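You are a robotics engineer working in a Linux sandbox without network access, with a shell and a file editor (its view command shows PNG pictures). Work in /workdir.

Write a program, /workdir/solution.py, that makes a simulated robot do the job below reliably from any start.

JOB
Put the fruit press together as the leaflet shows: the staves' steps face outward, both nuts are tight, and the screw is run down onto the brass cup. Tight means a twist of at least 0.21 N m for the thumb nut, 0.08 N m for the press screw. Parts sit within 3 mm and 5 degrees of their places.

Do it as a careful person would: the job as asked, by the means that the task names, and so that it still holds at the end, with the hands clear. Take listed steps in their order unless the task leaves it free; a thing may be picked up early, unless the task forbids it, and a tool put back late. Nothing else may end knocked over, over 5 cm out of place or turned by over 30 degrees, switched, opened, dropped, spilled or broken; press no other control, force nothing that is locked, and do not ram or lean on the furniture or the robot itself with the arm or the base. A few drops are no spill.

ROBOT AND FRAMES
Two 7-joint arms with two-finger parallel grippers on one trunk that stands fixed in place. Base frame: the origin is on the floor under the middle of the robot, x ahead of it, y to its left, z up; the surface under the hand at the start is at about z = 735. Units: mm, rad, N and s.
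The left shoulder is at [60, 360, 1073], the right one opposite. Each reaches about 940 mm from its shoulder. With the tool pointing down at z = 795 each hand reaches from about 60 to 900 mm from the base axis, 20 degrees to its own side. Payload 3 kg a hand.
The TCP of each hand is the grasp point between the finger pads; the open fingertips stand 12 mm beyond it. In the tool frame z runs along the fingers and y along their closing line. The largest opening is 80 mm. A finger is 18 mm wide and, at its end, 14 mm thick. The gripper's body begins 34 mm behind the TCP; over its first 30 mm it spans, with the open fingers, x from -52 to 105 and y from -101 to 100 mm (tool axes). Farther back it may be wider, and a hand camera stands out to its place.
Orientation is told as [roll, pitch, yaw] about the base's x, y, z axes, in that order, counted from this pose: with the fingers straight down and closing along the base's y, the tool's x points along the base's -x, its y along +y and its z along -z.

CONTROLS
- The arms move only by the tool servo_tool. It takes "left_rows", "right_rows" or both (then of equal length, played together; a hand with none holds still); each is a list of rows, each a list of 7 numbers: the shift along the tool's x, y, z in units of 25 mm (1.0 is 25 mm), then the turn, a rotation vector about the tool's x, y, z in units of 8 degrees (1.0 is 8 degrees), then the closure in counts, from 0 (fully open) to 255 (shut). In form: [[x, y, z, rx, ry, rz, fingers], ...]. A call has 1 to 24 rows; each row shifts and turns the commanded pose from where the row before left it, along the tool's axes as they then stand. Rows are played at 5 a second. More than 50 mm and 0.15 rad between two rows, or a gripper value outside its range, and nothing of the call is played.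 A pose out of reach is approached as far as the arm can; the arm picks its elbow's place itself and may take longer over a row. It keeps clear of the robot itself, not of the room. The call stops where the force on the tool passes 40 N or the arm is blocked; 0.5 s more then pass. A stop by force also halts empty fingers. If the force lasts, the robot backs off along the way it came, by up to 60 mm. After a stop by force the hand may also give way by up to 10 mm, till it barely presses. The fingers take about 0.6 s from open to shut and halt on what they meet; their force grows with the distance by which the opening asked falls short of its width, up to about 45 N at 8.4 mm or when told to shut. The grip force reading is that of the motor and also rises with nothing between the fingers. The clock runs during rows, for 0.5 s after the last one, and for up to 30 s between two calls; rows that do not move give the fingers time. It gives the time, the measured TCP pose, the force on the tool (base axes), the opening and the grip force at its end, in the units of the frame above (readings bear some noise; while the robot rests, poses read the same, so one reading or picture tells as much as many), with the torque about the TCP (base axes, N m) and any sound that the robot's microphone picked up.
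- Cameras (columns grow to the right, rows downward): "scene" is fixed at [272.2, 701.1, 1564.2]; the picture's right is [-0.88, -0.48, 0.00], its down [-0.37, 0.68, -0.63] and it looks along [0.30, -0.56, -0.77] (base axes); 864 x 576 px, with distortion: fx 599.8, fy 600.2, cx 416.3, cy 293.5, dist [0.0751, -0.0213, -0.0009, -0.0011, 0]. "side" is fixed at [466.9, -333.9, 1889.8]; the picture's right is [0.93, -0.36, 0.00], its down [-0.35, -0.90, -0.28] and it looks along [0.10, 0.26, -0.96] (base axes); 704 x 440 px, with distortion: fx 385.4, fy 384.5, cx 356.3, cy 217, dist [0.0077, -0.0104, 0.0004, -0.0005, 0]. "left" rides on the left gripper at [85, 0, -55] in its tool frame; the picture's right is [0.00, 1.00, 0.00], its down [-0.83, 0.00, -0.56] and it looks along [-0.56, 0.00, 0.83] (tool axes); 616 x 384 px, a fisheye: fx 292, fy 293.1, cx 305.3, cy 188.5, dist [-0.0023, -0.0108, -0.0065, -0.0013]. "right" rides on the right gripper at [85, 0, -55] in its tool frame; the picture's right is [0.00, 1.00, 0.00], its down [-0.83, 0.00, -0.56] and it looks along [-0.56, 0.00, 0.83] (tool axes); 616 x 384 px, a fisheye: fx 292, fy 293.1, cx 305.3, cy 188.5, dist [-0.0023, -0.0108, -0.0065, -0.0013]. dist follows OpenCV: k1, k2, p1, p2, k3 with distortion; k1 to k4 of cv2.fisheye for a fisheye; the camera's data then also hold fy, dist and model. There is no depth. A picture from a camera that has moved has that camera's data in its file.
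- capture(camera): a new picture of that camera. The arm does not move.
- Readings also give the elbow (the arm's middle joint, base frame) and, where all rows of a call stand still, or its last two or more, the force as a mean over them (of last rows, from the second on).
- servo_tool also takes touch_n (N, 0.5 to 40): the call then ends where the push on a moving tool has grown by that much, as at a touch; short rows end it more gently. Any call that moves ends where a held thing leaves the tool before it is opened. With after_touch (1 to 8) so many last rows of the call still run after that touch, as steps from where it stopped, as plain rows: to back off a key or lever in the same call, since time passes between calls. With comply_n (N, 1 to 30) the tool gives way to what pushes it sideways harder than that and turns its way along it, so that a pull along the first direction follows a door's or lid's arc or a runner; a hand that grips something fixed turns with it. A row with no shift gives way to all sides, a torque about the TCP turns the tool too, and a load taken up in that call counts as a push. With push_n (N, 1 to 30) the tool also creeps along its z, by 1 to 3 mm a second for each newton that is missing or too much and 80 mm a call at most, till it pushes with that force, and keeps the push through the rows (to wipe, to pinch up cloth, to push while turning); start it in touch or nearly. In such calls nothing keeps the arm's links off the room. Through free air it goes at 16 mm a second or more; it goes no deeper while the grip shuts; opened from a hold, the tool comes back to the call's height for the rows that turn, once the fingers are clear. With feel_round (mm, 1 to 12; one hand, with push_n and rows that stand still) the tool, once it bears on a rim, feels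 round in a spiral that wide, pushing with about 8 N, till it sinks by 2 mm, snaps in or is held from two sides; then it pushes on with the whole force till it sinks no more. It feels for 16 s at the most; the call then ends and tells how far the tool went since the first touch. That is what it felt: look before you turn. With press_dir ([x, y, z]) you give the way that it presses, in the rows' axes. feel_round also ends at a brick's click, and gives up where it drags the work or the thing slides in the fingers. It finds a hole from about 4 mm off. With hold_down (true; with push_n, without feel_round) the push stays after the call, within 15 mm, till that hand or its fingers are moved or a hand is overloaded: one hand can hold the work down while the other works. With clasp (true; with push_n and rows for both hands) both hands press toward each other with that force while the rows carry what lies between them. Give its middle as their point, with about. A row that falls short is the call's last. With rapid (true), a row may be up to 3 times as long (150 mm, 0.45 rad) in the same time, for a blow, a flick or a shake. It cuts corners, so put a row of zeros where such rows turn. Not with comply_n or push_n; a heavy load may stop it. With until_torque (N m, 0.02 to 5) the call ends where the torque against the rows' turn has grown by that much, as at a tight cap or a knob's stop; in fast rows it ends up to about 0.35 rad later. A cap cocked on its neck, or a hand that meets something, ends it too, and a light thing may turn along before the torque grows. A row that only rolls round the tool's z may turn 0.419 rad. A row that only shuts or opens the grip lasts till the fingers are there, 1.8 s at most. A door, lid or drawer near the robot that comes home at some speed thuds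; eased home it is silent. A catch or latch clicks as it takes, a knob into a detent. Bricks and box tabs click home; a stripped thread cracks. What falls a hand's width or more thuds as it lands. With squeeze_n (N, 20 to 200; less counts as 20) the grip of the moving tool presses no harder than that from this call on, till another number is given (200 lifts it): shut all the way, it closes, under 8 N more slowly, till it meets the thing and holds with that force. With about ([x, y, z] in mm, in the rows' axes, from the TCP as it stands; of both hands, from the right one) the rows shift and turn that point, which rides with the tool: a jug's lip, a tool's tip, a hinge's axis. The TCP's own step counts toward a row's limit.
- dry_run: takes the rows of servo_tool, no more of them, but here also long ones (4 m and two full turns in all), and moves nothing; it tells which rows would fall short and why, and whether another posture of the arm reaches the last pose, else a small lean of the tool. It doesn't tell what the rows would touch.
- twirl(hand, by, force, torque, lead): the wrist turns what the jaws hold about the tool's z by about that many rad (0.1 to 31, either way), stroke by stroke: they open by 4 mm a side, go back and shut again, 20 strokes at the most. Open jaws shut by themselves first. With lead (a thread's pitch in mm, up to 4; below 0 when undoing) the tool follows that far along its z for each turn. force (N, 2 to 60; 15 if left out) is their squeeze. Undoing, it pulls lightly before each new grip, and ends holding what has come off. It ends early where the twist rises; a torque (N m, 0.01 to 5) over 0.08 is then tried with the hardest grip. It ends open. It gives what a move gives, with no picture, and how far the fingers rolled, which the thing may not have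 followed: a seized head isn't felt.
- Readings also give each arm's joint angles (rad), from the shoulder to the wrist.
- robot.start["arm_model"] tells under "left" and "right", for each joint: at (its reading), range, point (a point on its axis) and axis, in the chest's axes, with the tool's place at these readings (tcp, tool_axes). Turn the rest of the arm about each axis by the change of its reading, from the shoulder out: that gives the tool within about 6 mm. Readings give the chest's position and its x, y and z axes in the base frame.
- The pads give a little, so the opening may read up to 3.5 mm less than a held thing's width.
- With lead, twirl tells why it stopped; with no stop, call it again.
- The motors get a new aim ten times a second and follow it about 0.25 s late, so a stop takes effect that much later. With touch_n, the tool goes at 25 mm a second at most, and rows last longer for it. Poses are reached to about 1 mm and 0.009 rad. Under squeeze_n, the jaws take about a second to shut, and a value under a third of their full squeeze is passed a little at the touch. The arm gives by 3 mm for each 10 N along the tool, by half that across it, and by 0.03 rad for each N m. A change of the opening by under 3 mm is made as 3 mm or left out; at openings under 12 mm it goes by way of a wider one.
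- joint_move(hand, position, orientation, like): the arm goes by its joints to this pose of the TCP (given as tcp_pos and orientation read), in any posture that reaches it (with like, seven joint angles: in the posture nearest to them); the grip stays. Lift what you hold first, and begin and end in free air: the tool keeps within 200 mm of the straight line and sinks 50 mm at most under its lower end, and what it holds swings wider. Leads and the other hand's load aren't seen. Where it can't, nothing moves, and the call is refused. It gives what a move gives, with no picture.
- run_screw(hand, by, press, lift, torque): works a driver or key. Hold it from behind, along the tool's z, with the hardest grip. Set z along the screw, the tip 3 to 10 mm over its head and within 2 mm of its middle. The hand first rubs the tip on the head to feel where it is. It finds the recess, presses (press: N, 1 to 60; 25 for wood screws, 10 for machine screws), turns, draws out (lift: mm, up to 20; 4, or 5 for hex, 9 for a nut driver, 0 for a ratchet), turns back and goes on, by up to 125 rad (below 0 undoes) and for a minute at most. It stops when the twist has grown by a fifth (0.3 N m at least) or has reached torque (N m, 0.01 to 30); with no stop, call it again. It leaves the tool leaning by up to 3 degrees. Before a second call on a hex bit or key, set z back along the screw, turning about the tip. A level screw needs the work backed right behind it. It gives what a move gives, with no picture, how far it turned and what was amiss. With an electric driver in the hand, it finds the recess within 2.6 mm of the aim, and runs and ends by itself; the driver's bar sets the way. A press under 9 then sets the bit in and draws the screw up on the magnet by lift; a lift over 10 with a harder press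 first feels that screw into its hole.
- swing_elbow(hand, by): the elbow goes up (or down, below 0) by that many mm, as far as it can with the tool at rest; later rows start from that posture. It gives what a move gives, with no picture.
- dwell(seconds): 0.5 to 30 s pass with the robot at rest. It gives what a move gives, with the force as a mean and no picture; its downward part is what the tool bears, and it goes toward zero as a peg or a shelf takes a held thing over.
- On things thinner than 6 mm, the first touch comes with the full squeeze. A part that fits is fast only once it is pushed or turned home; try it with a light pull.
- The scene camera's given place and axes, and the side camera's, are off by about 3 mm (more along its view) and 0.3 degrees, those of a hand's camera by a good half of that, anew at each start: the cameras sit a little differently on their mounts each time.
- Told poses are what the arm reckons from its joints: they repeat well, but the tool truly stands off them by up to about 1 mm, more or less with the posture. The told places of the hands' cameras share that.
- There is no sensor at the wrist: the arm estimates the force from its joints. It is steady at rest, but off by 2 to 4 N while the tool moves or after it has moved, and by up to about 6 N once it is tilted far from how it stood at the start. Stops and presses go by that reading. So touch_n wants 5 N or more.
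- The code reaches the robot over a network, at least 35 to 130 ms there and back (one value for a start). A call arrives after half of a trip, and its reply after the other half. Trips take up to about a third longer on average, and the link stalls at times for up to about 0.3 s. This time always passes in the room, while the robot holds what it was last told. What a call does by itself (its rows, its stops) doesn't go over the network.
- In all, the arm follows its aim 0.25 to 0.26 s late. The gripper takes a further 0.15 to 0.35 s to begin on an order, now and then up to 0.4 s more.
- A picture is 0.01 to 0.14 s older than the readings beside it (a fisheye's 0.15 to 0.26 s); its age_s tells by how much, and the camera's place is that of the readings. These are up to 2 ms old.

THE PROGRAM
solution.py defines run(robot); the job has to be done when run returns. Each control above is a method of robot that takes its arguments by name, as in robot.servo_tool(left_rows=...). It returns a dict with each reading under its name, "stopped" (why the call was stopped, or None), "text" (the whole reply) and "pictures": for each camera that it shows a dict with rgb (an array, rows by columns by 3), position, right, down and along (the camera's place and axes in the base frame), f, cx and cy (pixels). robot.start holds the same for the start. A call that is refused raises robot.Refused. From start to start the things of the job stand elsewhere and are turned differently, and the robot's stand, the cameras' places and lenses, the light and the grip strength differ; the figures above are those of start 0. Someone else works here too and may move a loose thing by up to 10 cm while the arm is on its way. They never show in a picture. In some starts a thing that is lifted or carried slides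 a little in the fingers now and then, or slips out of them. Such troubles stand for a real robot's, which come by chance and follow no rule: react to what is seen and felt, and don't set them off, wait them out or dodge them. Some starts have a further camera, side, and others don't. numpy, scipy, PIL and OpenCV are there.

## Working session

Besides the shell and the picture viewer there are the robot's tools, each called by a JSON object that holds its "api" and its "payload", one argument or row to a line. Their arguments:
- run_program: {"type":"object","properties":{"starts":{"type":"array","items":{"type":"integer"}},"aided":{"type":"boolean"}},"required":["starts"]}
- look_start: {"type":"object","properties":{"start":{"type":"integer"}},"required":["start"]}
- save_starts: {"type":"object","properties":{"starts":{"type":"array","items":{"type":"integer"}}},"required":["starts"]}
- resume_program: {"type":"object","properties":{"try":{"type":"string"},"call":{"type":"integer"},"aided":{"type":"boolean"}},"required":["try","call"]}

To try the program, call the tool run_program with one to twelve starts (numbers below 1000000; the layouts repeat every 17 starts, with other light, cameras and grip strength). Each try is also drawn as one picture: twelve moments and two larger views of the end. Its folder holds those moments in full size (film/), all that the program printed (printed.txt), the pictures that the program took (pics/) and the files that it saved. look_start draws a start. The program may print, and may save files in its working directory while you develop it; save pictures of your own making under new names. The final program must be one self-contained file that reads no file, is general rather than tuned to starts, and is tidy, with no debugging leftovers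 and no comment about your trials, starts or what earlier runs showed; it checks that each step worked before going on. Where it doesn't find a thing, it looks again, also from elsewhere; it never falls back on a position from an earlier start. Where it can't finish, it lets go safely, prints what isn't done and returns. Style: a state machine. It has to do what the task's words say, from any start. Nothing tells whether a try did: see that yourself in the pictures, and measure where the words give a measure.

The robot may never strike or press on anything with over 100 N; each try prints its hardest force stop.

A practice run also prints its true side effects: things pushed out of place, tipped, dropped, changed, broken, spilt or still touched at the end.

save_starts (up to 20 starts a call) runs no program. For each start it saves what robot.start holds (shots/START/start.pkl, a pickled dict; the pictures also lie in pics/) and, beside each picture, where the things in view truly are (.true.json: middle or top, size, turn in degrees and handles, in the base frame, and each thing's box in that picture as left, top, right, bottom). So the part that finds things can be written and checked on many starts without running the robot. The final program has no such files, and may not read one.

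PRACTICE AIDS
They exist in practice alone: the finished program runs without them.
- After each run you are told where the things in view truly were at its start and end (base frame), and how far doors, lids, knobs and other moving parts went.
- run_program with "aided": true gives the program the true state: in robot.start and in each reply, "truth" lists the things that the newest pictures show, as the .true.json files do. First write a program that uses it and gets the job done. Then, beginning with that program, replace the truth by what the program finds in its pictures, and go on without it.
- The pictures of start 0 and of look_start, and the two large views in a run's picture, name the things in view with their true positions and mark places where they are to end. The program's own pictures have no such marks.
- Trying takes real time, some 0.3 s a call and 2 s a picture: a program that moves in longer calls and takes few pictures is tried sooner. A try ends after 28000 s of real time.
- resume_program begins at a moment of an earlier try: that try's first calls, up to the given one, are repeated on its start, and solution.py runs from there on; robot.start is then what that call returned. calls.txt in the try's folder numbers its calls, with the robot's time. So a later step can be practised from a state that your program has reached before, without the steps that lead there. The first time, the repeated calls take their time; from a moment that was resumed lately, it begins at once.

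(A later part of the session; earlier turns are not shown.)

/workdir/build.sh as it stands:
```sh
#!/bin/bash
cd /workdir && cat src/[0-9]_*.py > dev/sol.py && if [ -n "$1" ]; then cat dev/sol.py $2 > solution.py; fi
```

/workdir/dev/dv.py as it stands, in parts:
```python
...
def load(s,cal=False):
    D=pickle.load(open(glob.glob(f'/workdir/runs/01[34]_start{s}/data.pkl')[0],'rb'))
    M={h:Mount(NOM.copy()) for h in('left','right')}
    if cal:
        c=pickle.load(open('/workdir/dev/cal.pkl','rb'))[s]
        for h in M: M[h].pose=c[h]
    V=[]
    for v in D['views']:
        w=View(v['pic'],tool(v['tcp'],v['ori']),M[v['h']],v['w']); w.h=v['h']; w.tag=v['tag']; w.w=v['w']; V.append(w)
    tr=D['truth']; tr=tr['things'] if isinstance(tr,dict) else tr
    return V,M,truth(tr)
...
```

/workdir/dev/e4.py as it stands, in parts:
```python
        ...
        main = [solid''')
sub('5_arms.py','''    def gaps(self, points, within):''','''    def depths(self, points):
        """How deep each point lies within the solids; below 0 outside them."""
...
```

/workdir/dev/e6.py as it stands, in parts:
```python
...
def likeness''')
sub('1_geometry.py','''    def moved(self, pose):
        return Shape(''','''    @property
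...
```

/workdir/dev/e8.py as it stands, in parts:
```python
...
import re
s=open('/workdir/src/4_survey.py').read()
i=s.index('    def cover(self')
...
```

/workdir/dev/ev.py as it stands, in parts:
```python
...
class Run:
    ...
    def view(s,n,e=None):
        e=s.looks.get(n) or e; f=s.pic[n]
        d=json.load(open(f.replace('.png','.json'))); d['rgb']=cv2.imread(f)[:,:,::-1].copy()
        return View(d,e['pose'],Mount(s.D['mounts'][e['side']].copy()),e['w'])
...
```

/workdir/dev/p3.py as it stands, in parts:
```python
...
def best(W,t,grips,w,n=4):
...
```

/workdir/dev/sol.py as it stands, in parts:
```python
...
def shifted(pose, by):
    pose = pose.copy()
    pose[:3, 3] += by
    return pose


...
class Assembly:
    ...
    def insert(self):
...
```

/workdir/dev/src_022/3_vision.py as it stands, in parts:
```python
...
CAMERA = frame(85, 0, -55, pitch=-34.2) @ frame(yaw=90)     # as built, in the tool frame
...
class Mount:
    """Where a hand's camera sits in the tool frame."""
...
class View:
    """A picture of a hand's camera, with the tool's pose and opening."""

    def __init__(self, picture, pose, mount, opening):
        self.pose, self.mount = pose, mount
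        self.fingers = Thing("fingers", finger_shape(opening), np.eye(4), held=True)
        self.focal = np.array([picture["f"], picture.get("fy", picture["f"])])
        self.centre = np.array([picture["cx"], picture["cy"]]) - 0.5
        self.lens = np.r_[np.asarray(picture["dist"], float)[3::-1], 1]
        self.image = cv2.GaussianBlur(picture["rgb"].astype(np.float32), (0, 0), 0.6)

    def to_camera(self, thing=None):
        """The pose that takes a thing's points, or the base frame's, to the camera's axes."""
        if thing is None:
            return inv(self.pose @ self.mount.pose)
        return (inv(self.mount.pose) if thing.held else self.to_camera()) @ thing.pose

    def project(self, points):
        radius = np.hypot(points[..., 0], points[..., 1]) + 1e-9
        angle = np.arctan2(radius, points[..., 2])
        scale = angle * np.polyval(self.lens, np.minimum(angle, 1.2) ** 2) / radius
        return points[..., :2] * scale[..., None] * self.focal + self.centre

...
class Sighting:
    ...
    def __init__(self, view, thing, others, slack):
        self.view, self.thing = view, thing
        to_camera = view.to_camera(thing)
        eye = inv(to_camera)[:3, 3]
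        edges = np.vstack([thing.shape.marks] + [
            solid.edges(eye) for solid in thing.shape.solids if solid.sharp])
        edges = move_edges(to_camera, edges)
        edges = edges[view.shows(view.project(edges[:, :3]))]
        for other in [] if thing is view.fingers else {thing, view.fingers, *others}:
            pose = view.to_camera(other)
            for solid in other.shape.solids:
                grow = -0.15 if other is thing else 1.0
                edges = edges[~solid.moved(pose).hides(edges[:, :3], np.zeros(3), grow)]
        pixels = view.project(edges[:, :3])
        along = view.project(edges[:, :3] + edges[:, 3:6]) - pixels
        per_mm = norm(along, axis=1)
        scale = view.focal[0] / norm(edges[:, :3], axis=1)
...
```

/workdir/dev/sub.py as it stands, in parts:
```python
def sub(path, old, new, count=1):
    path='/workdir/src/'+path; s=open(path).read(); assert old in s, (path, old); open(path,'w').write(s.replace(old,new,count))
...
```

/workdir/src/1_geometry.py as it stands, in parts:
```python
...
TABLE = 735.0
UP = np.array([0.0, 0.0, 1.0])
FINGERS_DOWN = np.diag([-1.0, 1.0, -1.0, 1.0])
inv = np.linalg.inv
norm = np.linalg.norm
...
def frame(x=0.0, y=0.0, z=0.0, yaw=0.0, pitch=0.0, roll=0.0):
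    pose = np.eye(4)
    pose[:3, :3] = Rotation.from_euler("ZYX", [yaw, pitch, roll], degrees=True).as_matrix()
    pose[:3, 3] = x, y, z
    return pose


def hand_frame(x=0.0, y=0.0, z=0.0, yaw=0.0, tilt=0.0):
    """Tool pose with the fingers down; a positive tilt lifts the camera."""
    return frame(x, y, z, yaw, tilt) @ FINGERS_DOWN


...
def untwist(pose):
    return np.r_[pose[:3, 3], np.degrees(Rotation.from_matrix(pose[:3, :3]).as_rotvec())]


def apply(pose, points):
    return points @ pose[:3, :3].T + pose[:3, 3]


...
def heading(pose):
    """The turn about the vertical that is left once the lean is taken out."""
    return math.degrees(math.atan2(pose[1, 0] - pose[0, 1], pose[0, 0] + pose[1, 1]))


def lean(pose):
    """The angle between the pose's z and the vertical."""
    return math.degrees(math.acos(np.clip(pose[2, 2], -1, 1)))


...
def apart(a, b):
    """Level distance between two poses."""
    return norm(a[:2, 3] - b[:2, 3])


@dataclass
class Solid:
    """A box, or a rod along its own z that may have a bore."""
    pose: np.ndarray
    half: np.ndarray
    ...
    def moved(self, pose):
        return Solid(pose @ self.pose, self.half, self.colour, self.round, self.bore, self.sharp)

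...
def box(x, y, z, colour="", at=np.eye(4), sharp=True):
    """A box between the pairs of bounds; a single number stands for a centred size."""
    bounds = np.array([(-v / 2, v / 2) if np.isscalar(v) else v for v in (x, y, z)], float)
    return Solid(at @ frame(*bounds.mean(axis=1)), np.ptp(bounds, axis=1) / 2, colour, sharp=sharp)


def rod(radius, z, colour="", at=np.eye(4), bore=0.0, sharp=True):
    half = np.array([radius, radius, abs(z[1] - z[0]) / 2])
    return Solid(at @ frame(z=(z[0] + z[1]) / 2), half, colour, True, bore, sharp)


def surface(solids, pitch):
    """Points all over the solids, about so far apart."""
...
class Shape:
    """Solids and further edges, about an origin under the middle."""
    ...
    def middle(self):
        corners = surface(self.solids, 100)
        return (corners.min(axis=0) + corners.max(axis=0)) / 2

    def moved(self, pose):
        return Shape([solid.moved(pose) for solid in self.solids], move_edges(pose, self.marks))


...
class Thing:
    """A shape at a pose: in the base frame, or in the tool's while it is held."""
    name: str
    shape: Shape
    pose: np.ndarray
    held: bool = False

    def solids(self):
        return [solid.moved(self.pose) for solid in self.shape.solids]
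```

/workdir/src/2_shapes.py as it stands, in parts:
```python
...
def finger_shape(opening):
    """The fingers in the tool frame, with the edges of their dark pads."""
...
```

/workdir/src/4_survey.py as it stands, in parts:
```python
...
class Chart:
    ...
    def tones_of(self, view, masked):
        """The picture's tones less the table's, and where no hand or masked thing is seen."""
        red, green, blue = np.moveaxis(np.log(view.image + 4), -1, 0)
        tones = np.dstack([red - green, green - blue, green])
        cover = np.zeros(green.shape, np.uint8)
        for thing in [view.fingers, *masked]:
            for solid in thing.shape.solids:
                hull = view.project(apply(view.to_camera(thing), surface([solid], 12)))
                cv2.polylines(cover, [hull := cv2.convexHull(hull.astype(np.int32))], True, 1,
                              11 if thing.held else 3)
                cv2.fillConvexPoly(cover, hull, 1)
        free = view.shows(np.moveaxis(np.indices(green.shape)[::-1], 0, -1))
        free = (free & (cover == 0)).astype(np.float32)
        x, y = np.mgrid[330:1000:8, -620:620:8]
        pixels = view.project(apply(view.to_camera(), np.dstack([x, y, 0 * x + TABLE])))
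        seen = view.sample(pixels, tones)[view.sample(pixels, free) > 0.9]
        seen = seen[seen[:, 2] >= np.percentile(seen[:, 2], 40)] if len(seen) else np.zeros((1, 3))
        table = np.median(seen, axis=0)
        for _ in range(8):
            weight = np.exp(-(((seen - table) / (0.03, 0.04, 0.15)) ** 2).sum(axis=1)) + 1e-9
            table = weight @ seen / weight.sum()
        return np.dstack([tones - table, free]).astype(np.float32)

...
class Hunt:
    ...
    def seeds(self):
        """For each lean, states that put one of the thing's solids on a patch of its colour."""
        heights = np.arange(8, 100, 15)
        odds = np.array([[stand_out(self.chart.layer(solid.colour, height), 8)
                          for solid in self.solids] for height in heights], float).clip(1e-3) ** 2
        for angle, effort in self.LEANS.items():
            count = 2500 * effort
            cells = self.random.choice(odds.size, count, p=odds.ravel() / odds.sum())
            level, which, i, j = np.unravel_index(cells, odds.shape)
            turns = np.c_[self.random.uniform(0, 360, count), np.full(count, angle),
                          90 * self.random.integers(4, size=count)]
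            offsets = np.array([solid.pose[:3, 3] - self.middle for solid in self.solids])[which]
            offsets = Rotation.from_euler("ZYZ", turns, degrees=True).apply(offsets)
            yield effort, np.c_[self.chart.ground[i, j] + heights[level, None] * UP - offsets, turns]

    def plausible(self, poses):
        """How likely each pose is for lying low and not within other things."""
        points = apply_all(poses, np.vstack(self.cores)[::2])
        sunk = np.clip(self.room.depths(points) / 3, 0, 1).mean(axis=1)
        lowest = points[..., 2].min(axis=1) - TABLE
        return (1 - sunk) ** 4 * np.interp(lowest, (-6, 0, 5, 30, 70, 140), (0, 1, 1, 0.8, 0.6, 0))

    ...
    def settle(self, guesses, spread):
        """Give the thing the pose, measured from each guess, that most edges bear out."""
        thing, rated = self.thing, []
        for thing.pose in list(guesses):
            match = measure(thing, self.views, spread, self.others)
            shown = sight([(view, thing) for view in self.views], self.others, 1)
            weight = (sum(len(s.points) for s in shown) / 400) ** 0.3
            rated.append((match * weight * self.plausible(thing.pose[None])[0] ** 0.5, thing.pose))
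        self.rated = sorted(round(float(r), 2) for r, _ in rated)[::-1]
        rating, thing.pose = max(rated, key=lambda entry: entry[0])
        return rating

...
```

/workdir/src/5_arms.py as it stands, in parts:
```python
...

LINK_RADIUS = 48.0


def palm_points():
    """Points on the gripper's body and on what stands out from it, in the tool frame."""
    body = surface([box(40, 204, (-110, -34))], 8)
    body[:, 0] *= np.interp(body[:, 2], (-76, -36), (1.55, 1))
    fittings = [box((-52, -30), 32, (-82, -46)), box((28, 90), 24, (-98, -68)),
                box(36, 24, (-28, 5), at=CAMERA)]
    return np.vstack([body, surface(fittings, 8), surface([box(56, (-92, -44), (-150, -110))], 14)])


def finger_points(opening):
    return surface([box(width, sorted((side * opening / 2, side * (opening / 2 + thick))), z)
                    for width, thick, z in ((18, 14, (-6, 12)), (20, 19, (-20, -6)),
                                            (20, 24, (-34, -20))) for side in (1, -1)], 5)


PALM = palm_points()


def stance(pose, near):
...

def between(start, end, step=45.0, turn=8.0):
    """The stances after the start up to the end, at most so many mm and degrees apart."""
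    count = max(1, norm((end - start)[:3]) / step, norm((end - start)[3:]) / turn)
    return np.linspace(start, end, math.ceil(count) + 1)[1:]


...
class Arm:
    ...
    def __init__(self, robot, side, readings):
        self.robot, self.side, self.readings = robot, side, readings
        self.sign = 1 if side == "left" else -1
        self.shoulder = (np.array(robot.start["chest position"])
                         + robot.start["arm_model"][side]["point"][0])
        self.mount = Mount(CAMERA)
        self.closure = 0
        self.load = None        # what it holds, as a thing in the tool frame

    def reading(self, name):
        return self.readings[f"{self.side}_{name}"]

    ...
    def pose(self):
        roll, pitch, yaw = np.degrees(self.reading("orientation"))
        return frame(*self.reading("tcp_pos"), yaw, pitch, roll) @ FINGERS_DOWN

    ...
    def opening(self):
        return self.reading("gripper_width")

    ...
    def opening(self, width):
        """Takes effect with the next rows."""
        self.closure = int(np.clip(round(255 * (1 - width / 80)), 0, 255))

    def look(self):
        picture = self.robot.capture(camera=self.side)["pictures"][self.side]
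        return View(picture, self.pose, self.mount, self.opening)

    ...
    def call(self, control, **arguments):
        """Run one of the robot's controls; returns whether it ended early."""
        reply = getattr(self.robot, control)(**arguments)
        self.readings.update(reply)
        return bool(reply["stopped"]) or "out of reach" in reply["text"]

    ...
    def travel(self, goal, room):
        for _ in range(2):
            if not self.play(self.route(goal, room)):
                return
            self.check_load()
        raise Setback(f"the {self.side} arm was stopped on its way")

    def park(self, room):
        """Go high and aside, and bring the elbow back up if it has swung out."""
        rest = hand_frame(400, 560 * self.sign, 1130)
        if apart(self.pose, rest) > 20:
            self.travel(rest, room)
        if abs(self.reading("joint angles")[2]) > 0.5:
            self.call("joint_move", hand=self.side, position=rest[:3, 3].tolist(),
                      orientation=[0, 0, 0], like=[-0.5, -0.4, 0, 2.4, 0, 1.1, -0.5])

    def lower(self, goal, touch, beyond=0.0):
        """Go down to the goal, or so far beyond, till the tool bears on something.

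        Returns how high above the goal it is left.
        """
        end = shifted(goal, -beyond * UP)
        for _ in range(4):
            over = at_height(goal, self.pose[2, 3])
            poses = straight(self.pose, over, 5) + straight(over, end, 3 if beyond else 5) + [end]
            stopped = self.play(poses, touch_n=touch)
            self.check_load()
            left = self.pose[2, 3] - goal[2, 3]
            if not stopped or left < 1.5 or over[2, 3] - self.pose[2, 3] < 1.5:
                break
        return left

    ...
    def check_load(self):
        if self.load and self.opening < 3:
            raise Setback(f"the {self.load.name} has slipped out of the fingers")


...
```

```bash
cd /workdir/dev && cp -r ../src src_pre_rescue && cat > /tmp/e1.py <<'EOF'
import sys; sys.path.insert(0,'/workdir/dev')
from sub import *
# geometry
sub('1_geometry.py','''    return norm(a[:2, 3] - b[:2, 3])
''','''    return norm(a[:2, 3] - b[:2, 3])


def differ(a, b, shift, turn):
    change = untwist(inv(a) @ b)
    return norm(change[:3]) > shift or norm(change[3:]) > turn
''')
sub('1_geometry.py','''    held: bool = False

    def solids(self):
        return [solid.moved(self.pose) for solid in self.shape.solids]
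''','''    held: bool = False
    strayed: bool = False       # whether it may have fallen, and so may lie any way up

    def solids(self):
        return [solid.moved(self.pose) for solid in self.shape.solids]

    def level_off(self):
        """Take it to stand squarely on the table if it nearly does."""
        if self.name.endswith("hoop") and lean(self.pose) > 90:
            self.pose = self.pose @ frame(z=2 * self.shape.middle[2], roll=180)
        if lean(self.pose) < 6 and abs(self.pose[2, 3] - TABLE) < 4:
            self.pose = frame(*self.pose[:2, 3], TABLE, heading(self.pose))
''')
# vision
sub('3_vision.py','''    """A picture of a hand's camera, with the tool's pose and opening."""

    def __init__(self, picture, pose, mount, opening):
        self.pose, self.mount = pose, mount
        self.fingers = Thing("fingers", finger_shape(opening), np.eye(4), held=True)
''','''    """A picture of a hand's camera, with the tool's pose, its opening and its load."""

    def __init__(self, picture, pose, mount, opening, load=None):
        self.pose, self.mount = pose, mount
        self.fingers = Thing("fingers", finger_shape(opening), np.eye(4), held=True)
        self.carried = [self.fingers, load] if load else [self.fingers]
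''')
sub('3_vision.py','{thing, view.fingers, *others}','{thing, *view.carried, *others}')
sub('4_survey.py','''        for thing in [view.fingers, *masked]:
            for solid in thing.shape.solids:
                hull = view.project(apply(view.to_camera(thing), surface([solid], 12)))
                cv2.polylines(cover, [hull := cv2.convexHull(hull.astype(np.int32))], True, 1,
                              11 if thing.held else 3)
                cv2.fillConvexPoly(cover, hull, 1)
''','''        for thing in [*view.carried, *masked]:
            for solid in thing.shape.solids:
                pixels = view.project(apply(view.to_camera(thing), surface([solid], 12)))
                hull = cv2.convexHull(pixels.astype(np.int32))
                cv2.fillConvexPoly(cover, hull, 1)
                cv2.polylines(cover, [hull], True, 1, 11 if thing.held else 3)
''')
sub('4_survey.py','''        return (1 - sunk) ** 4 * np.interp(lowest, (-6, 0, 5, 30, 70, 140), (0, 1, 1, 0.8, 0.6, 0))''',
'''        return (1 - sunk) ** 4 * np.interp(lowest, (-9, 0, 5, 30, 70, 140), (0, 1, 1, 0.8, 0.6, 0))''')
sub('4_survey.py','''        self.rated = sorted(round(float(r), 2) for r, _ in rated)[::-1]
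''','')
sub('4_survey.py','''            offsets = Rotation.from_euler("ZYZ", turns, degrees=True).apply(offsets)
            yield effort, np.c_[self.chart.ground[i, j] + heights[level, None] * UP - offsets, turns]
''','''            offsets = Rotation.from_euler("ZYZ", turns, degrees=True).apply(offsets)
            patches = self.chart.ground[i, j] + heights[level, None] * UP
            yield effort, np.c_[patches - offsets, turns]
''')
# arms
between('5_arms.py','LINK_RADIUS = 48.0','def finger_points','''LINK_RADIUS = 48.0
FITTINGS = [box((-52, -30), 32, (-82, -46)), box((28, 90), 24, (-98, -68)),
            box(36, 24, (-28, 5), at=CAMERA)]
EASY_POSTURE = np.array([-0.5, -0.4, 0, 2.4, 0, 1.1, -0.5])         # fingers down, elbow up
LEVEL_POSTURE = np.array([0, -0.26, 0, 2.5, 1.7, 1.4, -0.7])        # the right hand pointing left


def palm_points():
    """Points on the gripper's body and on what stands out from it, in the tool frame."""
    body = surface([box(40, 204, (-110, -34))], 8)
    body[:, 0] *= np.interp(body[:, 2], (-76, -36), (1.55, 1))
    return np.vstack([body, surface(FITTINGS, 8), surface([box(56, (-92, -44), (-150, -110))], 14)])


def hand_shape(opening):
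    """The whole hand, as the other one has to keep clear of it."""
    return Shape([box(46, 204, (-50, -34)), box(62, 204, (-110, -50)), *FITTINGS,
                  rod(LINK_RADIUS, (-260, -110)), *finger_shape(opening).solids])


''')
sub('5_arms.py','def between(start, end, step=45.0, turn=8.0):','def between(start, end, step=45.0, turn=7.2):')
sub('5_arms.py','''        return View(picture, self.pose, self.mount, self.opening)''','''        return View(picture, self.pose, self.mount, self.opening, self.load)''')
sub('5_arms.py','''        self.mount = Mount(CAMERA)
''','''        self.rest = hand_frame(400, 560 * self.sign, 1130)
        self.mount = Mount(CAMERA)
''')
between('5_arms.py','    def park(self, room):','    def lower(','''    def swing(self, goal, posture=EASY_POSTURE):
        """Go by the joints, high above the table, into the posture nearest to that one."""
        yaw, pitch, roll = Rotation.from_matrix((goal @ FINGERS_DOWN)[:3, :3]).as_euler("ZYX")
        self.call("joint_move", hand=self.side, position=goal[:3, 3].tolist(),
                  orientation=[roll, pitch, yaw], like=posture.tolist())
        self.check_load()

    @property
    def splayed(self):
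        """Whether the elbow has swung out."""
        return abs(self.reading("joint angles")[2]) > 0.5

    def park(self, room):
        """Go high and aside, with the elbow up."""
        if apart(self.pose, self.rest) > 20:
            self.travel(self.rest, room)
        if self.splayed:
            self.swing(self.rest)

''')
EOF
python3 /tmp/e1.py; python3 - <<'EOF'
import pickle, numpy as np
np.set_printoptions(precision=2,suppress=True)
s=pickle.load(open('/workdir/shots/0/start.pkl','rb'))
for h in('left','right'):
    m=s['arm_model'][h]; print(h,{k:np.array(v) for k,v in m.items()})
EOF
```

```text
left {'at': array([ 0.29, -0.2 ,  0.1 ,  2.19,  0.02,  1.15,  0.38]), 'range': array([[-2.86,  2.86],
       [-1.73,  1.73],
       [-2.86,  2.86],
       [ 0.1 ,  3.04],
       [-2.86,  2.86],
       [-0.58,  3.12],
       [-3.65,  2.08]]), 'point': array([[ 60. , 360. ,   0. ],
       [ 60. , 360. ,   0. ],
       [  0.7, 377.7, 309.9],
       [ 75.5, 346.9, 326. ],
       [432.1, 203.4, 244.9],
       [432.1, 203.4, 244.9],
       [513.9, 170.9, 137.9]]), 'axis': array([[ 0.  ,  0.  , -1.  ],
       [ 0.29,  0.96,  0.  ],
       [ 0.19, -0.06, -0.98],
       [ 0.38,  0.93,  0.02],
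       [-0.85,  0.34,  0.41],
       [ 0.37,  0.93, -0.  ],
       [-0.  ,  0.  ,  1.  ]]), 'slides': array([False, False, False, False, False, False, False]), 'tcp': array([513.9, 170.8,  37.9]), 'tool_axes': array([[-1., -0., -0.],
       [-0.,  1., -0.],
       [ 0., -0., -1.]])}
right {'at': array([ 0.09, -0.44,  0.08,  2.5 ,  0.04,  1.08,  0.14]), 'range': array([[-2.86,  2.86],
       [-1.73,  1.73],
       [-2.86,  2.86],
       [ 0.1 ,  3.04],
       [-2.86,  2.86],
       [-0.58,  3.12],
       [-3.65,  2.08]]), 'point': array([[  60. , -360. ,    0. ],
       [  60. , -360. ,    0. ],
       [ -74.9, -371.8,  285.5],
       [  -1.5, -358.8,  320.8],
       [ 372.2, -302.7,  213.8],
       [ 372.2, -302.7,  213.8],
       [ 459.5, -290.3,  106.9]]), 'axis': array([[ 0.  ,  0.  ,  1.  ],
       [-0.09,  1.  ,  0.  ],
       [-0.43, -0.04,  0.9 ],
       [-0.16,  0.99, -0.03],
       [ 0.87,  0.12, -0.47],
       [-0.14,  0.99,  0.  ],
       [ 0.  ,  0.  , -1.  ]]), 'slides': array([False, False, False, False, False, False, False]), 'tcp': array([ 459.6, -290.2,    6.9]), 'tool_axes': array([[-1., -0., -0.],
       [-0.,  1.,  0.],
       [ 0.,  0., -1.]])}
```

```bash
cd /workdir && ./build.sh && cat > dev/ik.py <<'EOF'
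from dv import *
from scipy.optimize import least_squares
S=pickle.load(open('/workdir/shots/0/start.pkl','rb'))
def fk(side,q):
    m=S['arm_model'][side]; T=np.eye(4)
    for a,p,d in zip(np.array(m['axis']),np.array(m['point']),q-np.array(m['at'])):
        R=np.eye(4); R[:3,:3]=cv2.Rodrigues(a/norm(a)*d)[0]; R[:3,3]=p-R[:3,:3]@p; T=T@R
    E=np.eye(4); E[:3,:3]=np.array(m['tool_axes']).T; E[:3,3]=m['tcp']; return shifted(T@E,1073*UP)
def ik(side,goal,like):
    r=np.array(S['arm_model'][side]['range']); best=None
    for q7 in (-3,-1.5,0,1.5):
        q0=like.copy(); q0[6]=q7
        s=least_squares(lambda q:np.r_[untwist(inv(goal)@fk(side,q))*[1,1,1,5,5,5],(q-like)*[.3,.3,.3,.3,.3,.3,.01]],q0,bounds=(r[:,0],r[:,1]))
        if best is None or s.cost<best.cost: best=s
    return np.degrees(best.x).round(0), norm(best.fun[:6]).round(1)
if __name__=='__main__':
  for x,z in ((480,1130),(540,1100)):
    for lean_ in (35,45,60,90):
        for roll in (0,90,180,270):
            out=[]
            for back in (0,150):
                g=frame(x,0,z,roll=lean_)@hand_frame(yaw=roll)@frame(z=-back)
                like=EASY_POSTURE+(LEVEL_POSTURE-EASY_POSTURE)*lean_/90
                out.append(ik('right',g,like))
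            print(x,lean_,roll,*out)
EOF
cd dev && python3 ik.py
```

```text
480 35 0 (array([  6., -11.,  27., 127.,  45.,  51.,   7.]), np.float64(0.0)) (array([  0., -21.,  18., 119.,  42.,  73.,   8.]), np.float64(0.0))
480 35 90 (array([  6., -11.,  27., 127.,  45.,  51., -83.]), np.float64(0.0)) (array([  0., -21.,  18., 119.,  42.,  73., -82.]), np.float64(0.0))
480 35 180 (array([   6.,  -11.,   27.,  127.,   45.,   51., -173.]), np.float64(0.0)) (array([   0.,  -21.,   18.,  119.,   42.,   73., -172.]), np.float64(0.0))
480 35 270 (array([  6., -11.,  27., 127.,  45.,  51.,  97.]), np.float64(0.0)) (array([  0., -21.,  18., 119.,  42.,  73.,  98.]), np.float64(0.0))
480 45 0 (array([  7., -12.,  25., 130.,  60.,  51.,  -4.]), np.float64(0.0)) (array([ -0., -23.,  15., 126.,  53.,  72.,  -2.]), np.float64(0.0))
480 45 90 (array([  7., -12.,  25., 130.,  60.,  51., -94.]), np.float64(0.0)) (array([ -0., -23.,  15., 126.,  53.,  72., -92.]), np.float64(0.0))
480 45 180 (array([   7.,  -12.,   25.,  130.,   60.,   51., -184.]), np.float64(0.0)) (array([  -0.,  -23.,   15.,  126.,   53.,   72., -182.]), np.float64(0.0))
480 45 270 (array([  7., -12.,  25., 130.,  60.,  51.,  86.]), np.float64(0.0)) (array([ -0., -23.,  15., 126.,  53.,  72.,  88.]), np.float64(0.0))
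480 60 0 (array([  8., -11.,  21., 133.,  79.,  54., -21.]), np.float64(0.0)) (array([ -1., -23.,   9., 135.,  67.,  74., -16.]), np.float64(0.0))
480 60 90 (array([   8.,  -11.,   21.,  133.,   79.,   54., -111.]), np.float64(0.0)) (array([  -1.,  -23.,    9.,  135.,   67.,   74., -106.]), np.float64(0.0))
480 60 180 (array([   8.,  -11.,   21.,  133.,   79.,   54., -201.]), np.float64(0.0)) (array([  -1.,  -23.,    9.,  135.,   67.,   74., -196.]), np.float64(0.0))
480 60 270 (array([  8., -11.,  21., 133.,  79.,  54.,  69.]), np.float64(0.0)) (array([ -1., -23.,   9., 135.,  67.,  74.,  74.]), np.float64(0.0))
480 90 0 (array([ 11.,  -5.,  12., 138., 107.,  74., -45.]), np.float64(0.0)) (array([  1., -11.,  -0., 145.,  90.,  90., -44.]), np.float64(0.0))
480 90 90 (array([  11.,   -5.,   12.,  138.,  107.,   74., -135.]), np.float64(0.0)) (array([   1.,  -11.,   -0.,  145.,   90.,   90., -134.]), np.float64(0.0))
480 90 180 (array([ -65.,  -46.,   78.,  142.,  132.,  110., -209.]), np.float64(0.0)) (array([  87.,  -60.,  -74.,  148.,   52.,   39., -209.]), np.float64(0.0))
480 90 270 (array([ 11.,  -5.,  12., 138., 107.,  74.,  45.]), np.float64(0.0)) (array([  1., -11.,  -0., 145.,  90.,  90.,  46.]), np.float64(0.0))
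540 35 0 (array([  7.,   0.,  24., 120.,  41.,  48.,   6.]), np.float64(0.0)) (array([ -0., -11.,  19., 114.,  39.,  69.,   6.]), np.float64(0.0))
540 35 90 (array([  7.,   0.,  24., 120.,  41.,  48., -84.]), np.float64(0.0)) (array([ -0., -11.,  19., 114.,  39.,  69., -84.]), np.float64(0.0))
540 35 180 (array([   7.,    0.,   24.,  120.,   41.,   48., -174.]), np.float64(0.0)) (array([  -0.,  -11.,   19.,  114.,   39.,   69., -174.]), np.float64(0.0))
540 35 270 (array([  7.,   0.,  24., 120.,  41.,  48.,  96.]), np.float64(0.0)) (array([ -0., -11.,  19., 114.,  39.,  69.,  96.]), np.float64(0.0))
540 45 0 (array([  7.,  -0.,  22., 122.,  56.,  48.,  -7.]), np.float64(0.0)) (array([ -1., -12.,  15., 120.,  51.,  68.,  -4.]), np.float64(0.0))
540 45 90 (array([  7.,  -0.,  22., 122.,  56.,  48., -97.]), np.float64(0.0)) (array([ -1., -12.,  15., 120.,  51.,  68., -94.]), np.float64(0.0))
540 45 180 (array([   7.,   -0.,   22.,  122.,   56.,   48., -187.]), np.float64(0.0)) (array([  -1.,  -12.,   15.,  120.,   51.,   68., -184.]), np.float64(0.0))
540 45 270 (array([  7.,  -0.,  22., 122.,  56.,  48.,  83.]), np.float64(0.0)) (array([ -1., -12.,  15., 120.,  51.,  68.,  86.]), np.float64(0.0))
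540 60 0 (array([  9.,   0.,  18., 125.,  76.,  53., -24.]), np.float64(0.0)) (array([ -1., -11.,  10., 127.,  67.,  71., -20.]), np.float64(0.0))
540 60 90 (array([   9.,    0.,   18.,  125.,   76.,   53., -114.]), np.float64(0.0)) (array([  -1.,  -11.,   10.,  127.,   67.,   71., -110.]), np.float64(0.0))
540 60 180 (array([   9.,    0.,   18.,  125.,   76.,   53., -204.]), np.float64(0.0)) (array([  -1.,  -11.,   10.,  127.,   67.,   71., -200.]), np.float64(0.0))
540 60 270 (array([  9.,   0.,  18., 125.,  76.,  53.,  66.]), np.float64(0.0)) (array([ -1., -11.,  10., 127.,  67.,  71.,  70.]), np.float64(0.0))
540 90 0 (array([ 11.,   7.,  10., 129., 104.,  75., -47.]), np.float64(0.0)) (array([  0.,   2.,   0., 134.,  90.,  90., -46.]), np.float64(0.0))
540 90 90 (array([  11.,    7.,   10.,  129.,  104.,   75., -137.]), np.float64(0.0)) (array([   0.,    2.,    0.,  134.,   90.,   90., -136.]), np.float64(0.0))
540 90 180 (array([  98.,   50.,  -89.,  133.,  136.,  114., -209.]), np.float64(0.0)) (array([  99.,  -62.,  -85.,  138.,   46.,   39., -209.]), np.float64(0.0))
540 90 270 (array([ 11.,   7.,  10., 129., 104.,  75.,  43.]), np.float64(0.0)) (array([  0.,   2.,   0., 134.,  90.,  90.,  44.]), np.float64(0.0))
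```

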